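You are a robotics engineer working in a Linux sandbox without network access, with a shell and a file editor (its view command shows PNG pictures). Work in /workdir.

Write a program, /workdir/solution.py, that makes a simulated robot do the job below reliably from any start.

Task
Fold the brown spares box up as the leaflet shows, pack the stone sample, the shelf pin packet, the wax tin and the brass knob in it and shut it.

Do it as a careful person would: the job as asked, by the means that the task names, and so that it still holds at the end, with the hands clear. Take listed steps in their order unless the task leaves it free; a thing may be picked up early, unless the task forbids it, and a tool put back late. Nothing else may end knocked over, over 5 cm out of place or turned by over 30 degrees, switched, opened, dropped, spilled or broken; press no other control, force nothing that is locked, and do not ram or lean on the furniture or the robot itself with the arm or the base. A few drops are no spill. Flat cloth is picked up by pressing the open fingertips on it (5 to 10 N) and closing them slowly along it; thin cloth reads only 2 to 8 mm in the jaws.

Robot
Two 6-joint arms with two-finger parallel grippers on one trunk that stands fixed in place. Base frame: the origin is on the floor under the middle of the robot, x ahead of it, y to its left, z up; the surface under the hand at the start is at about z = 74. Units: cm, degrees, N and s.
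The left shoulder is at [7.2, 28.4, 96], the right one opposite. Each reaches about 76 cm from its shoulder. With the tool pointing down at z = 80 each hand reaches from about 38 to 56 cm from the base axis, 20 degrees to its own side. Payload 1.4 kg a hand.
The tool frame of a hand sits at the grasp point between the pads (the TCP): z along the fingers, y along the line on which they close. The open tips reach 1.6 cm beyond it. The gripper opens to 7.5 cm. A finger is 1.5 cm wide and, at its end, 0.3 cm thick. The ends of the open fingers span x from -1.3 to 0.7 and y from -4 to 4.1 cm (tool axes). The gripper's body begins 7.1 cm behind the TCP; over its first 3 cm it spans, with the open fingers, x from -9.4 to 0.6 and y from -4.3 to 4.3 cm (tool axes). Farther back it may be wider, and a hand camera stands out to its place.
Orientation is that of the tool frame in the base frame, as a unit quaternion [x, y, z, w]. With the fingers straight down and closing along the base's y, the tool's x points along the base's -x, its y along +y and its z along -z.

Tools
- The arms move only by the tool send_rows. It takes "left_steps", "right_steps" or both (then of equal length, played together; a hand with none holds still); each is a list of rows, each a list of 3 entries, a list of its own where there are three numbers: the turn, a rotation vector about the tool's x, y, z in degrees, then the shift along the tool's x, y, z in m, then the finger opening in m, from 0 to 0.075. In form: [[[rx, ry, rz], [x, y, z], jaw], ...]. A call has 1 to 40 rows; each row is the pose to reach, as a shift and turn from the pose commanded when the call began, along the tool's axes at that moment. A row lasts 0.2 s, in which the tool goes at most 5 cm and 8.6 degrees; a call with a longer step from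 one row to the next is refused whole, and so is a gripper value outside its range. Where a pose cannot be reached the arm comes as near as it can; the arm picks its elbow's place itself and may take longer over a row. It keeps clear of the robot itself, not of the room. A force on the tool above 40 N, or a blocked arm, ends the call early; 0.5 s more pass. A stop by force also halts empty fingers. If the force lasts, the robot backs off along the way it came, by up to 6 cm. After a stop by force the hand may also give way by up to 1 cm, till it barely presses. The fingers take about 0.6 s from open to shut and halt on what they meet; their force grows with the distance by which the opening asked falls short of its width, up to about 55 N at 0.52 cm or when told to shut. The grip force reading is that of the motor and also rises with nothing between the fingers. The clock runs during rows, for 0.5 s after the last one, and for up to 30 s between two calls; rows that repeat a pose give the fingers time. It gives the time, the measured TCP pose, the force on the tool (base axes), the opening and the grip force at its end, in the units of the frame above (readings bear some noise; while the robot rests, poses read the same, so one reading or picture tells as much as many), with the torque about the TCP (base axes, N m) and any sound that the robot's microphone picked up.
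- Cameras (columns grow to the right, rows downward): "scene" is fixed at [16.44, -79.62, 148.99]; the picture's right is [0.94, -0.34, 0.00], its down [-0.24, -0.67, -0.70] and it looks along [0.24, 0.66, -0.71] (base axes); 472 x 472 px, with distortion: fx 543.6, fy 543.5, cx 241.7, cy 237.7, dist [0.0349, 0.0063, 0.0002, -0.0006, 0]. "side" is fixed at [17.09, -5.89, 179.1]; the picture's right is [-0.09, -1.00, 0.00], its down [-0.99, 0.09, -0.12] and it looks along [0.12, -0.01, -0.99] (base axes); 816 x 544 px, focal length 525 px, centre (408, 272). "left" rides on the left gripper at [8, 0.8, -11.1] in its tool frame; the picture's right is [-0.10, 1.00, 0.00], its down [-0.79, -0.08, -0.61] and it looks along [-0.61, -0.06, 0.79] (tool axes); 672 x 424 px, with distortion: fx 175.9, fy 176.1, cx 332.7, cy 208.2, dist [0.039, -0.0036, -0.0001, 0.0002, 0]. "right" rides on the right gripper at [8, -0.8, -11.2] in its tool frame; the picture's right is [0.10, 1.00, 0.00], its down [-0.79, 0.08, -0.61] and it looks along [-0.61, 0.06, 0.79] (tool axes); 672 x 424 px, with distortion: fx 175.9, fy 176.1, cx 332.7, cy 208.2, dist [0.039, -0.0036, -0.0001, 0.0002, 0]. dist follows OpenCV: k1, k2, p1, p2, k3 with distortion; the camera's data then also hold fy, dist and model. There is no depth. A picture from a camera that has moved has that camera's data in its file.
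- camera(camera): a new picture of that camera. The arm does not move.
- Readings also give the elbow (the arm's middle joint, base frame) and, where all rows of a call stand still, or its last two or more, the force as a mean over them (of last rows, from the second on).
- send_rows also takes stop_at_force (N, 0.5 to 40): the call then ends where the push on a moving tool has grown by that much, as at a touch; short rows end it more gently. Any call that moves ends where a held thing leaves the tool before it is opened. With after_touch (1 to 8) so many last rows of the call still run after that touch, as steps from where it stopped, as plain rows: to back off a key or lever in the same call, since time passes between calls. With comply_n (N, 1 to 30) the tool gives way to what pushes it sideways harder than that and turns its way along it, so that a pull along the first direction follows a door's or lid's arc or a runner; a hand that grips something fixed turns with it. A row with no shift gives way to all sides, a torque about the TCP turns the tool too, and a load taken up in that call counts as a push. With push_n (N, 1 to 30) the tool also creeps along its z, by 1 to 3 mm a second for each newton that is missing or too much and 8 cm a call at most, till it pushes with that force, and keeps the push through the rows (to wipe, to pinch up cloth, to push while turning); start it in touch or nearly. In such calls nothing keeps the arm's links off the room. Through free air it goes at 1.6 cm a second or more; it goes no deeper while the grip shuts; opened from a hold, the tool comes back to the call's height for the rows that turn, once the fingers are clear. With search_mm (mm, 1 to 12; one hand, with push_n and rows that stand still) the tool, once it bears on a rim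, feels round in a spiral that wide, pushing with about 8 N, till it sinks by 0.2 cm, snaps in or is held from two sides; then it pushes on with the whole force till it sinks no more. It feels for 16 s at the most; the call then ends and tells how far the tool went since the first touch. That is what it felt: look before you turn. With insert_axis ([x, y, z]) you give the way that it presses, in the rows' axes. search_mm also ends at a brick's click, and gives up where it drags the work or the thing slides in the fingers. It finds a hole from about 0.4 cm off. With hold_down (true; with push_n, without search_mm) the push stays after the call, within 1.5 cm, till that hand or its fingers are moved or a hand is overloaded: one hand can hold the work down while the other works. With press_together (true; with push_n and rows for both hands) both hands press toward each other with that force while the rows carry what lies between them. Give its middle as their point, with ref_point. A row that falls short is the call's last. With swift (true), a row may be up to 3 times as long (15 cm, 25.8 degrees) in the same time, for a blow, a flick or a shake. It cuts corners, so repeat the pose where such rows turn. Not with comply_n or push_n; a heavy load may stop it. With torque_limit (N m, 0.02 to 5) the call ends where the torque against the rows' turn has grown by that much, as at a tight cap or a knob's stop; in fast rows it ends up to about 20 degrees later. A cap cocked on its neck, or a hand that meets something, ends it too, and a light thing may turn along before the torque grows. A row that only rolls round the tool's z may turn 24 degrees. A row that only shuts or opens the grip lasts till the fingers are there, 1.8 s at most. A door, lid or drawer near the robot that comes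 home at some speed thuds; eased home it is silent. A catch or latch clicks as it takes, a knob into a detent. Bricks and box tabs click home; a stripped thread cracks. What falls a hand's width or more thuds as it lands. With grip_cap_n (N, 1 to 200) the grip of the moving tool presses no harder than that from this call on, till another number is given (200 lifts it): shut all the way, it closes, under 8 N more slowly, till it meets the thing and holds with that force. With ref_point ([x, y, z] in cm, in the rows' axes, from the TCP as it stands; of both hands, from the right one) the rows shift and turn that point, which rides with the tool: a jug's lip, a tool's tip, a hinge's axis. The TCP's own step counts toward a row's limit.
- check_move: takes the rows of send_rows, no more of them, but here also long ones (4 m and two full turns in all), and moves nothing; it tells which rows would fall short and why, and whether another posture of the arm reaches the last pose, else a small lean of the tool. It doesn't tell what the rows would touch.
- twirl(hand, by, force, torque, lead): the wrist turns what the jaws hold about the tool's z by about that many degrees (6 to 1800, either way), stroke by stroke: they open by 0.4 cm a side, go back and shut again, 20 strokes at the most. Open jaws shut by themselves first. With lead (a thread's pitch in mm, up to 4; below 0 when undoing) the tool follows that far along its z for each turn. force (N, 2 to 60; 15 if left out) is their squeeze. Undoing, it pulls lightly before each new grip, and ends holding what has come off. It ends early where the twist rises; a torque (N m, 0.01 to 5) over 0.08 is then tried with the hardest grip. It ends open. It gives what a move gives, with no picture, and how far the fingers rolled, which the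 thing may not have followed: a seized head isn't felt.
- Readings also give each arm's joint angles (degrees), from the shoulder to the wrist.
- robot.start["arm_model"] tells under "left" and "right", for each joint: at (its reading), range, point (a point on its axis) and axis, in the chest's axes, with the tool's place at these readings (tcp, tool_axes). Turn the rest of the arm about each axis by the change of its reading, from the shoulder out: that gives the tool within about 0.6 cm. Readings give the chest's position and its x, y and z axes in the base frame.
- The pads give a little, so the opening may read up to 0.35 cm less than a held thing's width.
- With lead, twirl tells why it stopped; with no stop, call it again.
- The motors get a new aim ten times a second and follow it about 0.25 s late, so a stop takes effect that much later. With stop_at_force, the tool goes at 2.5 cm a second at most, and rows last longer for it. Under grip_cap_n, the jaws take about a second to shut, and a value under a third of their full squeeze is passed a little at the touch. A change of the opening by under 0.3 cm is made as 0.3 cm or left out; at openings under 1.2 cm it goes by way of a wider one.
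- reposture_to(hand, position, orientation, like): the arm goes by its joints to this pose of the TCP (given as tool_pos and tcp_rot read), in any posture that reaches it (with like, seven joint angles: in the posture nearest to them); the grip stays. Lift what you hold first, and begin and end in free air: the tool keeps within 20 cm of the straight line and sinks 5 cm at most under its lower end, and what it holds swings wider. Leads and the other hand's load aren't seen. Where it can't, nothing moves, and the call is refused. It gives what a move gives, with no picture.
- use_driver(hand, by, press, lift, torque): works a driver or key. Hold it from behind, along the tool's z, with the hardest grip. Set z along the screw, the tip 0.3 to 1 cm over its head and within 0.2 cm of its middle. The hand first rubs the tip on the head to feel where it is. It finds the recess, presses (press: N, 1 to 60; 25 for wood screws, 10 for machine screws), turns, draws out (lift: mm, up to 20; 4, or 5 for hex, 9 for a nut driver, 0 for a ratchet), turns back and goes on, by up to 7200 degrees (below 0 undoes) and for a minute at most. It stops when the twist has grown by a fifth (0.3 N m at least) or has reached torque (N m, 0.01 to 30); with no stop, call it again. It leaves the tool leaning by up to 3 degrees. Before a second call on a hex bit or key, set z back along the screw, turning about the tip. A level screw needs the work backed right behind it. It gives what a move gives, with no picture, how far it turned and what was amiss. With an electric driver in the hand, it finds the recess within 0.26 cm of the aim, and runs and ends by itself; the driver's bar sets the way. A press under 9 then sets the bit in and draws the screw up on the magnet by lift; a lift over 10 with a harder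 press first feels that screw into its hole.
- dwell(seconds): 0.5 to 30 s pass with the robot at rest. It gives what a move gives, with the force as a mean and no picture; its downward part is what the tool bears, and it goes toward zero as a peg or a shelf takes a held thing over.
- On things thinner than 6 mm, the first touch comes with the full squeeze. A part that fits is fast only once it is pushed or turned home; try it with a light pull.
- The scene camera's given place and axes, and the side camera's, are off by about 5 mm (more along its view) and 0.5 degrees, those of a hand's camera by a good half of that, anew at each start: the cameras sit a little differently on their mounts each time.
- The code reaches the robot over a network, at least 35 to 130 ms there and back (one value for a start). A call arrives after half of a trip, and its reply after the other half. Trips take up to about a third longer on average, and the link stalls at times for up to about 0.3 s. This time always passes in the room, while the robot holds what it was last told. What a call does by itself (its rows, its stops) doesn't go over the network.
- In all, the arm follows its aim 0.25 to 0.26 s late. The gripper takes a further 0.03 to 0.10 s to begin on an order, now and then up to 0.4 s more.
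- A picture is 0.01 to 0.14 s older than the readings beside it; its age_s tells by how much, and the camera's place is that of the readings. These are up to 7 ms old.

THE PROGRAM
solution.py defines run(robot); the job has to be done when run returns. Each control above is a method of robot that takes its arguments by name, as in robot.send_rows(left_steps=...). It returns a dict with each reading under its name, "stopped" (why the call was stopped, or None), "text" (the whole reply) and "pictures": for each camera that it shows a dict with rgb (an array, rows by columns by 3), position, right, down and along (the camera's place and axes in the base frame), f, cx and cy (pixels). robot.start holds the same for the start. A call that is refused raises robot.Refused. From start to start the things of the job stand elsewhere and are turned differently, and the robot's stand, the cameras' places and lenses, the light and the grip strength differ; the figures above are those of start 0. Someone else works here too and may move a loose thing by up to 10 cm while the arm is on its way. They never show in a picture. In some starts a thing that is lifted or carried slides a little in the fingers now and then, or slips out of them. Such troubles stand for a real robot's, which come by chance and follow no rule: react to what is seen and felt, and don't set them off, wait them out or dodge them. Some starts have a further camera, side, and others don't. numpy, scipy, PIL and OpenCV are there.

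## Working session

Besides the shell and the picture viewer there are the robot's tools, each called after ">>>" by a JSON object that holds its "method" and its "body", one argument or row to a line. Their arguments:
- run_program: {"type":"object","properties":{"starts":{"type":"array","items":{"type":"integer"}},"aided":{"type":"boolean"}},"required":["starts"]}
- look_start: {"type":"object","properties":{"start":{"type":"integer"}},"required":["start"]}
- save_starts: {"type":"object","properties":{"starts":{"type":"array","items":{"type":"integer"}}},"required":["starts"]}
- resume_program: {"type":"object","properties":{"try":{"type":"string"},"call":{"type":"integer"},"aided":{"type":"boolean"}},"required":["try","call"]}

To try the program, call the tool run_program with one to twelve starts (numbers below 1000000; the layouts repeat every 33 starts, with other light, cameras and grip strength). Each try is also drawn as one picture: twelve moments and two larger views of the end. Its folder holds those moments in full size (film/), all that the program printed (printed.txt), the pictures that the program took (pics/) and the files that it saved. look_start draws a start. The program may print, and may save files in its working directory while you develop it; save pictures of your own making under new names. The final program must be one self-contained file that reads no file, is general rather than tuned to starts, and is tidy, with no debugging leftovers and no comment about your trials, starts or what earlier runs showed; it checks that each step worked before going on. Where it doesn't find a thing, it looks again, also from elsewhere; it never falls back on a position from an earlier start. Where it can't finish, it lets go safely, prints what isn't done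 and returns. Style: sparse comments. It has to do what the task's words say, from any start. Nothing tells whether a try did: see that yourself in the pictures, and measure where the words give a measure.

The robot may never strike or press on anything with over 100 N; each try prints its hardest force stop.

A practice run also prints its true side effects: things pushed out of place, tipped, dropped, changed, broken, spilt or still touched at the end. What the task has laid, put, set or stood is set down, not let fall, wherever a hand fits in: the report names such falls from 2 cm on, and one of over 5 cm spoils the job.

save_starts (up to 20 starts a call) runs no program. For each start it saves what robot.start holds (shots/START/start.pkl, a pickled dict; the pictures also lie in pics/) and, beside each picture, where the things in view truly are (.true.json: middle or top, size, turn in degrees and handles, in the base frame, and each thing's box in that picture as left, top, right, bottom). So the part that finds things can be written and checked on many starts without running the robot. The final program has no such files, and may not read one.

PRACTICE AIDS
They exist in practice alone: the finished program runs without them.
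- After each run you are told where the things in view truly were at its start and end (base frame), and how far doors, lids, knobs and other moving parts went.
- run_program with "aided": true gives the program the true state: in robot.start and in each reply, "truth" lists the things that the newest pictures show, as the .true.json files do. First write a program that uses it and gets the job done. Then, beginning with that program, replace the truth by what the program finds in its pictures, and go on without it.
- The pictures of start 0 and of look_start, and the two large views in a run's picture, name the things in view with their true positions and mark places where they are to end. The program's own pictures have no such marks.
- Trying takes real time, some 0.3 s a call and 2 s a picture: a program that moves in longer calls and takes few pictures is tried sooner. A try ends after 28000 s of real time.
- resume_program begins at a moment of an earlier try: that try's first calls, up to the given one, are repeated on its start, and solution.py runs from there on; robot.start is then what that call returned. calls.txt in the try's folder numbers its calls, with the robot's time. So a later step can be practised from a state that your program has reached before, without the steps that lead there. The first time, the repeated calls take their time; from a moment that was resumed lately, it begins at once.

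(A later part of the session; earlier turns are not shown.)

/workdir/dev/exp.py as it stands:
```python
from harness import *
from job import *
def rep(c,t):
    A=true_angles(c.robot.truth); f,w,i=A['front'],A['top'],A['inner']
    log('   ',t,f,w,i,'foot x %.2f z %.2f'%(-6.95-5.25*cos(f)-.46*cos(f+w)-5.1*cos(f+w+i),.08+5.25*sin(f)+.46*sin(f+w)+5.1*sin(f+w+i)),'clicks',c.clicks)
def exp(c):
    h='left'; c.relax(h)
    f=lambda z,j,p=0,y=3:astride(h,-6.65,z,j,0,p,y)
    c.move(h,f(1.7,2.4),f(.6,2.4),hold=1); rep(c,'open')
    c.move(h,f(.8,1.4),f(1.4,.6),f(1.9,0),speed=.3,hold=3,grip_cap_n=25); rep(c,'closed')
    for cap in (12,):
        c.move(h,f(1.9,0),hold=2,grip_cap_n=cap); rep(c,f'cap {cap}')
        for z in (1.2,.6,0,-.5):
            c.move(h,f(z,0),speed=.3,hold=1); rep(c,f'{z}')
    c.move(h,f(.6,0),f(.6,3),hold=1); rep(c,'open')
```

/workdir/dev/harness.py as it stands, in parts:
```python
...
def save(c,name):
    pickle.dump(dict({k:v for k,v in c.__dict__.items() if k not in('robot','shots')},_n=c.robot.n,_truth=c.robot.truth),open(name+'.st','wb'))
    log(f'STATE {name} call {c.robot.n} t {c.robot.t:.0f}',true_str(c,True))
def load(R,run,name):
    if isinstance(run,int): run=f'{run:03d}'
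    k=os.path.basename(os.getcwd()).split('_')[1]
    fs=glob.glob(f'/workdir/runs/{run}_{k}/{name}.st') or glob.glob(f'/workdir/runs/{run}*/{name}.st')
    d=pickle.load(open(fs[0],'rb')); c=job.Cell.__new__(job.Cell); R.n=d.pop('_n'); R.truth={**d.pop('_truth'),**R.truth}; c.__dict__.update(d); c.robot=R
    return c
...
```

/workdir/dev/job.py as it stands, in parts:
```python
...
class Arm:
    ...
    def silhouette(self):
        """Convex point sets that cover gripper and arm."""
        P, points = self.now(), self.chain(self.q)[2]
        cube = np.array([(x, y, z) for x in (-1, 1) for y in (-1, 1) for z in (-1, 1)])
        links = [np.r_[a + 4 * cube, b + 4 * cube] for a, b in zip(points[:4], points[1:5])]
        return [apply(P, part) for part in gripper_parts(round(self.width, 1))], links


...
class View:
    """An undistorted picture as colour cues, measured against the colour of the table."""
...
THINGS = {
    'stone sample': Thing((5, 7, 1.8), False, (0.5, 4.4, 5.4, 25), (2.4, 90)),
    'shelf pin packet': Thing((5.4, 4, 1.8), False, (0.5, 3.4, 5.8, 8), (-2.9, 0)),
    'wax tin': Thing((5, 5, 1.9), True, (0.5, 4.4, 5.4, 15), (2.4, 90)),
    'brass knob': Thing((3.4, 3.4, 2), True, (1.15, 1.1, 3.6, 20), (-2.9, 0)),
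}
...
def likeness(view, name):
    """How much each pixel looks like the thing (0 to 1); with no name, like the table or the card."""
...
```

```bash
cd /workdir/dev
cat > t28.py <<'E'
from harness import *
from PIL import Image
def view_of(f):
    d=pickle.load(open(f,'rb')); hidden=[job.BEAM]
    for h,a in d['arms'].items():
        g,l=a.silhouette(); hidden+=g if h==d['cam'] else g+l
    return job.View(d['p'],d['camera'],hidden,d['white']),d
if __name__=='__main__':
    ims=[]
    for n in sys.argv[3:]:
        v,d=view_of(f'../runs/{sys.argv[1]}/p{int(n):03d}.pkl'); name=[k for k in THINGS if sys.argv[2] in k][0]
        K=np.array([[v.f[0],0,v.centre[0]],[0,v.f[1],v.centre[1]],[0,0,1]]); rgb=cv2.undistort(d['p']['rgb'],K,np.array(d['p']['dist'],float)).copy()
        rgb[v.known==0]=rgb[v.known==0]//2+np.array([0,0,110],np.uint8)
        like=job.likeness(v,name)*v.known; m=np.dstack([like*255]*3).astype(np.uint8)
        ims.append(cv2.resize(np.hstack([rgb,m]),None,fx=.7,fy=.7))
    Image.fromarray(np.vstack(ims)).save('../v/a.png')
E
python3 t28.py 063_start51 stone 389 391 394
```

```text
(no output)
```

View /workdir/v/a.png

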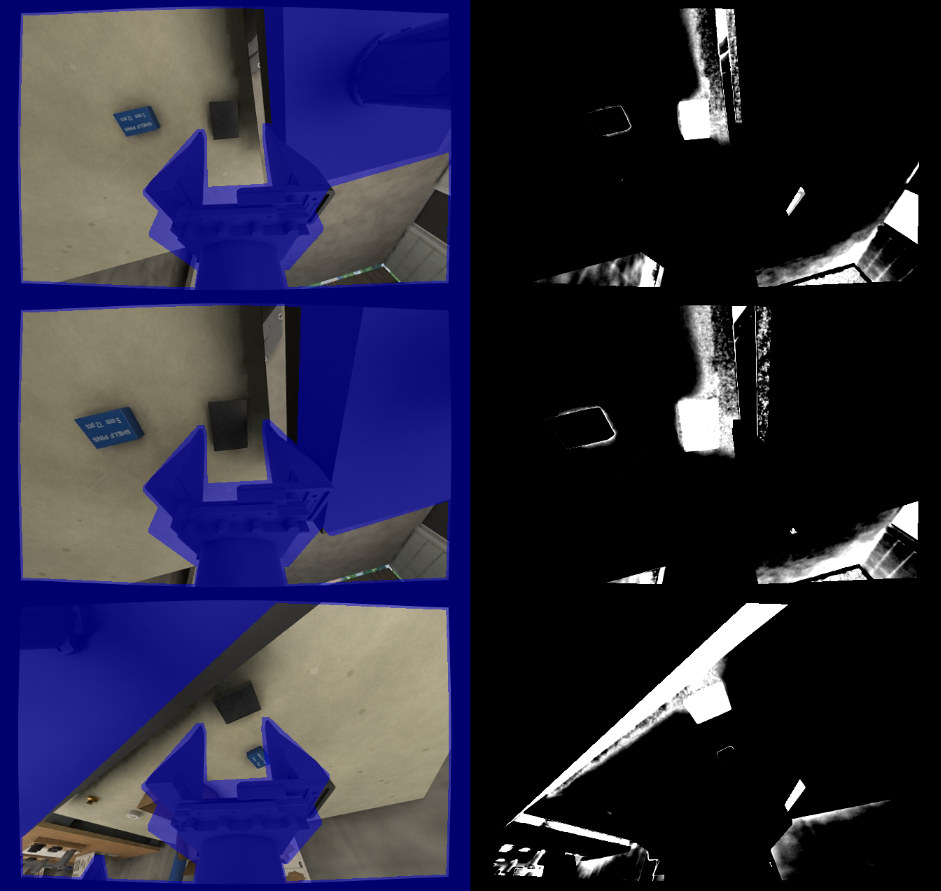

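```bash
cd /workdir; ls; wc -l src/*.py; cat src/a_geometry.py src/b_arm.py
```

```text
B.sh
L.sh
S.sh
T.sh
dev
last.sh
pics
runs
shots
show_true.py
solution.py
src
start0
v
  211 src/a_geometry.py
  137 src/b_arm.py
  359 src/c_vision.py
  254 src/d_cell.py
  190 src/e_things.py
  137 src/f_blank.py
  331 src/g_walls.py
  325 src/h_lid.py
   78 src/z_run.py
 2022 total
"""Folds the spares box from its flat blank, packs the four things in it and shuts it.

Lengths are in cm, angles in degrees. The box frame lies under the middle of the box's floor,
with X from the front wall to the lid, Y across and Z up.
"""
import re
from collections import namedtuple
from contextlib import suppress
from functools import lru_cache
from itertools import product

import cv2
import numpy as np
from scipy.optimize import least_squares
from scipy.spatial.transform import Rotation

cv2.setNumThreads(1)

HANDS = ('left', 'right')
SIDE = {'left': 1, 'right': -1}
OTHER = {'left': 'right', 'right': 'left'}
TABLE = 74.0


class Trouble(Exception):
    """A step did not go as it should."""


class Unreachable(Trouble):
    """A planned move is out of reach or too near the robot's body."""


# ---------------------------------------------------------------- geometry

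inv, norm = np.linalg.inv, np.linalg.norm


def sin(a):
    return np.sin(np.radians(a))


def cos(a):
    return np.cos(np.radians(a))


def wrap(a, period=360):
    return (a + period / 2) % period - period / 2


def turn(v):
    """Rotation matrix of a rotation vector."""
    return cv2.Rodrigues(np.radians(np.asarray(v, float)))[0]


def turn_of(R):
    return np.degrees(Rotation.from_matrix(R).as_rotvec())


def rx(a):
    return turn((a, 0, 0))


def ry(a):
    return turn((0, a, 0))


def rz(a):
    return turn((0, 0, a))


def pose(R=None, p=(0, 0, 0)):
    P = np.eye(4)
    if R is not None:
        P[:3, :3] = R
    P[:3, 3] = p
    return P


def shift(x=0, y=0, z=0):
    return pose(None, (x, y, z))


def about(R, p):
    return pose(R, p - R @ np.asarray(p, float))


def flat(x, y, yaw):
    return pose(rz(yaw), (x, y, TABLE))


def yaw_of(P):
    return np.degrees(np.arctan2(P[1, 0], P[0, 0]))


def apply(P, points):
    return np.asarray(points, float) @ P[:3, :3].T + P[:3, 3]


def blend(A, B, k):
    return pose(turn(k * turn_of(B[:3, :3] @ A[:3, :3].T)) @ A[:3, :3], A[:3, 3] + k * (B[:3, 3] - A[:3, 3]))


def nudged(P, d):
    return pose(turn(d[3:]) @ P[:3, :3], P[:3, 3] + d[:3])


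def difference(A, B):
    return np.r_[B[:3, 3] - A[:3, 3], turn_of(B[:3, :3] @ A[:3, :3].T)]


def apart(A, B):
    return norm(difference(A, B).reshape(2, 3), axis=1)


def squared_up(M):
    u, _, vt = np.linalg.svd(np.asarray(M, float))
    return u @ vt


def sweep(a, b, step):
    return np.linspace(a, b, int(np.ceil(abs(b - a) / step)) + 1)


# ---------------------------------------------------------------- the blank

CARD = 0.16
Panel = namedtuple('Panel', 'parent outline pivot axis')


def mirrored(outline):
    return [(x, -y) for x, y in outline][::-1]


def across(*half):
    return list(half) + mirrored(half)


def blank_panels():
    panels = {
        'floor': Panel(None, across((6.95, 10.1), (-6.95, 10.1)), (0, 0), (0, 0)),
        'front': Panel('floor', across((-6.95, 10.1), (-12.2, 10.1)), (-6.95, 0), (0, 1)),
        'top': Panel('front', across((-12.2, 9.9), (-12.66, 9.9)), (-12.2, 0), (0, 1)),
        'inner': Panel('top', across((-12.66, 9.9), (-17.76, 9.6)), (-12.66, 0), (0, 1)),
        'back': Panel('floor', across((12.2, 10.1), (6.95, 10.1)), (6.95, 0), (0, -1)),
        'lid': Panel('back', across((25.35, 9.75), (12.2, 9.75)), (12.2, 0), (0, -1)),
        'flap': Panel('lid', across((29.85, 8.1), (25.35, 9.25)), (25.35, 0), (0, -1)),
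    }
    side = [(-6.75, 10.1), (6.75, 10.1), (6.75, 15.3), (-6.75, 15.3)]
    front_ear = [(-6.75, 10.4), (-6.75, 15.15), (-10.7, 15.15), (-12.6, 14.2), (-12.6, 10.4)]
    back_ear = [(6.75, 10.4), (12.45, 10.4), (12.45, 14.2), (10.55, 15.15), (6.75, 15.15)]
    wing = [(12.7, 9.75), (24.85, 9.75), (23.2, 14.2), (17.6, 14.2), (15.9, 13.35), (14.4, 12.35), (13.3, 11.25)]
    for hand, g in SIDE.items():
        own = list if g > 0 else mirrored
        panels[hand + ' side'] = Panel('floor', own(side), (0, g * 10.1), (g, 0))
        panels[hand + ' front ear'] = Panel(hand + ' side', own(front_ear), (-6.75, g * 12), (0, 1))
        panels[hand + ' back ear'] = Panel(hand + ' side', own(back_ear), (6.75, g * 12), (0, -1))
        panels[hand + ' wing'] = Panel('lid', own(wing), (18, g * 9.75), (g, 0))
    return panels


PANELS = blank_panels()
NAMES = list(PANELS)


def frames(angles):
    """Each panel's pose in the box frame; points of the flat blank are its local coordinates."""
    out = {'floor': np.eye(4)}
    for name, p in list(PANELS.items())[1:]:
        a = angles.get(name, 0)
        out[name] = out[p.parent] @ about(turn((a * p.axis[0], a * p.axis[1], 0)), (*p.pivot, CARD / 2))
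    return out


def hangs_on(name, hinge):
    return name is not None and (name == hinge or hangs_on(PANELS[name].parent, hinge))


def outline_tables():
    bounds = np.zeros((len(NAMES), 7, 3))
    samples = []
    for k, p in enumerate(PANELS.values()):
        corners = np.array(p.outline, float)
        for i, (a, b) in enumerate(zip(corners, np.roll(corners, -1, 0))):
            d = (b - a) / norm(b - a)
            out = np.array([d[1], -d[0]])
            bounds[k, i] = (*out, -out @ a)
            n = int(round(norm(b - a) / 0.8))
            samples += [(k, *(a + (b - a) * (j + 0.5) / n), *d, *out) for j in range(n)]
    samples = np.array(samples)
    return bounds, samples[:, 0].astype(int), samples[:, 1:3], samples[:, 3:5], samples[:, 5:7]


BOUNDS, EDGE_PANEL, EDGE_POINT, EDGE_ALONG, EDGE_OUT = outline_tables()
MOVES = {hinge: np.array([hangs_on(n, hinge) for n in NAMES]) for hinge in NAMES}
CORNERS = [np.c_[p.outline, np.full(len(p.outline), CARD / 2)] for p in PANELS.values()]


def placed(box, angles):
    return box @ np.array(list(frames(angles).values()))


def card_distance(panels, points):
    """About how far each point is from the nearest card."""
    local = (np.asarray(points, float) - panels[:, None, :3, 3]) @ panels[:, :3, :3]
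    beside = (BOUNDS[..., :2] @ local[..., :2].transpose(0, 2, 1) + BOUNDS[..., 2:]).max(1).clip(0)
    return np.hypot(beside, local[..., 2]).min(0)


def far_extent(box, angles):
    """The largest x that the box reaches."""
    return max(apply(P, corners)[:, 0].max() for P, corners in zip(placed(box, angles), CORNERS))


# ---------------------------------------------------------------- the arms

JOINTS = [0, 1, 3, 4, 5, 6]
TIP = shift(z=1.6)
OPEN = 7.5
DOWN = ry(180)
FRICTION_LAG = np.array([0.07, 0.2, 0.23, 0.7, 0.55, 0.65])
# Balls (x, y, z, radius) round the gripper, in the frame of the fingertips.
BALLS = np.array([[8.9, 0, -13.8, 2.3], [0, 0, -1, 2.5]]
                 + [[x, y, -6.6, 4.3] for x in (-8.4, -2) for y in (-3.5, 0, 3.5)]
                 + [[-4.4, 0, z, 3.4] for z in range(-12, -22, -3)] + [[x, 0, -14, 1.4] for x in (0, 3, 6)])
BEAM = [(x, y, z) for x in (-15, 15.4) for y in (-45, 45) for z in (79.6, 85.5)]


def lean(hand, roll=0, pitch=0, yaw=0):
    """Fingers down; the wrist leans to its own side (roll) or to the robot (pitch), the body swings in (yaw)."""
    g = SIDE[hand]
    return rx(-g * roll) @ ry(-pitch) @ rz(-g * yaw) @ DOWN


@lru_cache(None)
def gripper_parts(jaw):
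    """Corners of the gripper's convex parts, in the frame of the fingertips."""
    parts = []
    for g in (1, -1):
        for span in (((0, -0.6), (4.5, -4.5)), ((4.5, -4.5), (6.2, -9.4), (8, -9.4))):
            parts.append([(x, g * (jaw / 2 + t), -d) for d, wide in span for x in (0.7, wide)
                          for t in (0, 0.3 + 0.26 * d)])
    parts.append([(x, y, z) for x in (-9.4, 0.7) for y in (-4.3, 4.3) for z in (-8, -10.5)])
    parts.append([(-4.4 + 2.9 * cos(a), 2.9 * sin(a), z) for a in range(0, 360, 45) for z in (-10.5, -21)])
    parts.append([(x, y, z) for x, z in ((7, -14), (10, -14), (8.6, -12.4), (8.6, -15.4)) for y in (-2, 2)])
    return [np.array(p, float) for p in parts]


@lru_cache(None)
def gripper_skin(jaw):
    """Points all over the gripper, in the frame of the fingertips."""
    return np.unique(np.concatenate([(k * part[:, None] + (1 - k) * part).reshape(-1, 3)
                                     for part in gripper_parts(jaw) for k in (0.25, 0.5)]).round(1), axis=0)


class Arm:
    """Kinematics, calibration and row planning of one arm. Poses are those of the fingertips."""

    def __init__(self, hand, start):
        model, chest = start['arm_model'][hand], np.array(start['chest position'])
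        self.hand = hand
        self.zero = np.array(model['at'])[JOINTS]
        self.limits = np.array(model['range'], float)[JOINTS]
        self.points = np.array(model['point'])[JOINTS] + chest
        axes = np.array(model['axis'])[JOINTS]
        self.axes = axes / norm(axes, axis=1)[:, None]
        self.tool = pose(squared_up(np.transpose(model['tool_axes'])), model['tcp'] + chest)
        # joint offsets (6), camera shift and turn (6), shoulder shift and yaw (4)
        self.errors = np.zeros(16)
        self.jaw, self.offset = min(start[hand + '_gripper_width'], OPEN), np.zeros(3)
        self.read(start)
        self.resync()

    def read(self, reply):
        h = self.hand
        self.q = np.array(reply[h + '_joint angles'])[JOINTS]
        self.reading = pose(Rotation.from_quat(reply[h + '_tcp_rot']).as_matrix(), reply[h + '_tool_pos'])
        self.force = np.array(reply[h + '_force'])
        self.width = reply[h + '_gripper_width']

    def resync(self):
        self.sent, self.q_sent, self.aim, self.heading = self.reading, self.q, self.now(), np.zeros(6)

    def chain(self, q):
        A, axes, points = np.eye(4), [], []
        for axis, point, angle in zip(self.axes, self.points, q - self.zero):
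            axes.append(A[:3, :3] @ axis)
            points.append(apply(A, point))
            A = A @ about(turn(axis * angle), point)
        return A @ self.tool, np.array(axes), np.array(points)

    def shoulder(self, errors):
        return shift(*errors[12:15]) @ about(rz(errors[15]), self.points[0])

    def true_tool(self, q, reading, errors):
        return self.shoulder(errors) @ self.chain(q + errors[:6])[0] @ inv(self.chain(q)[0]) @ reading

    def true_camera(self, q, reading, camera, errors):
        mount = pose(turn(errors[9:12]), errors[6:9])
        return self.true_tool(q, reading, errors) @ inv(reading) @ camera @ mount

    def now(self):
        return self.true_tool(self.q, self.reading, self.errors) @ TIP

    def solve(self, P, q):
        """Joint readings that bring the fingertips to P, searched from q."""
        goal, bias = inv(self.shoulder(self.errors)) @ P @ inv(TIP), self.errors[:6]
        for _ in range(30):
            C, axes, points = self.chain(q + bias)
            miss = np.r_[goal[:3, 3] - C[:3, 3], 15 * np.radians(turn_of(goal[:3, :3] @ C[:3, :3].T))]
            if norm(miss) < 0.01:
                break
            J = np.vstack([np.cross(axes, C[:3, 3] - points).T, 15 * axes.T])
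            step = np.linalg.solve(J.T @ J + np.eye(6), J.T @ miss)
            step *= min(1, 0.4 / abs(step).max())
            q = np.clip(q + np.degrees(step), self.limits[:, 0] + 1, self.limits[:, 1] - 1)
        if norm(miss) > 0.05:
            raise Unreachable(f'the {self.hand} hand cannot reach {P[:3, 3].round(1)}')
        if self.room(q) < 0.6:
            raise Unreachable(f'the {self.hand} hand would meet the robot at {P[:3, 3].round(1)}')
        return q

    def room(self, q):
        """Clearance of hand and wrist from the beam that carries the arms."""
        C, _, points = self.chain(q)
        centres = np.r_[apply(C @ TIP, BALLS[:, :3]), points[3:5]]
        d = np.c_[centres[:, 0] - 15.4, np.maximum(79.6 - centres[:, 2], centres[:, 2] - 85.5)]
        return (norm(np.maximum(d, 0), axis=1) + np.minimum(d.max(1), 0) - np.r_[BALLS[:, 3], 5.6, 5.1]).min()

    def command(self, aim, q, jaw):
        """The TCP pose to send for a row, leading each joint by its friction."""
        self.heading = np.clip(self.heading + (q - self.q_sent) / 0.15, -1, 1)
        self.aim, self.q_sent, self.jaw = aim, q, jaw
        self.sent = self.chain(q + FRICTION_LAG * self.heading)[0]
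        return self.sent

    def miss(self):
        return self.aim[:3, 3] - self.now()[:3, 3]

    def trim(self, gain=1.0, limit=2.0):
        offset = self.offset + gain * self.miss()
        self.offset = offset * min(1, limit / max(norm(offset), 1e-6))

    def silhouette(self):
        """Convex point sets that cover gripper and arm."""
        P, points = self.now(), self.chain(self.q)[2]
        cube = np.array([(x, y, z) for x in (-1, 1) for y in (-1, 1) for z in (-1, 1)])
        links = [np.r_[a + 4 * cube, b + 4 * cube] for a, b in zip(points[:4], points[1:5])]
        return [apply(P, part) for part in gripper_parts(round(self.width, 1))], links
```

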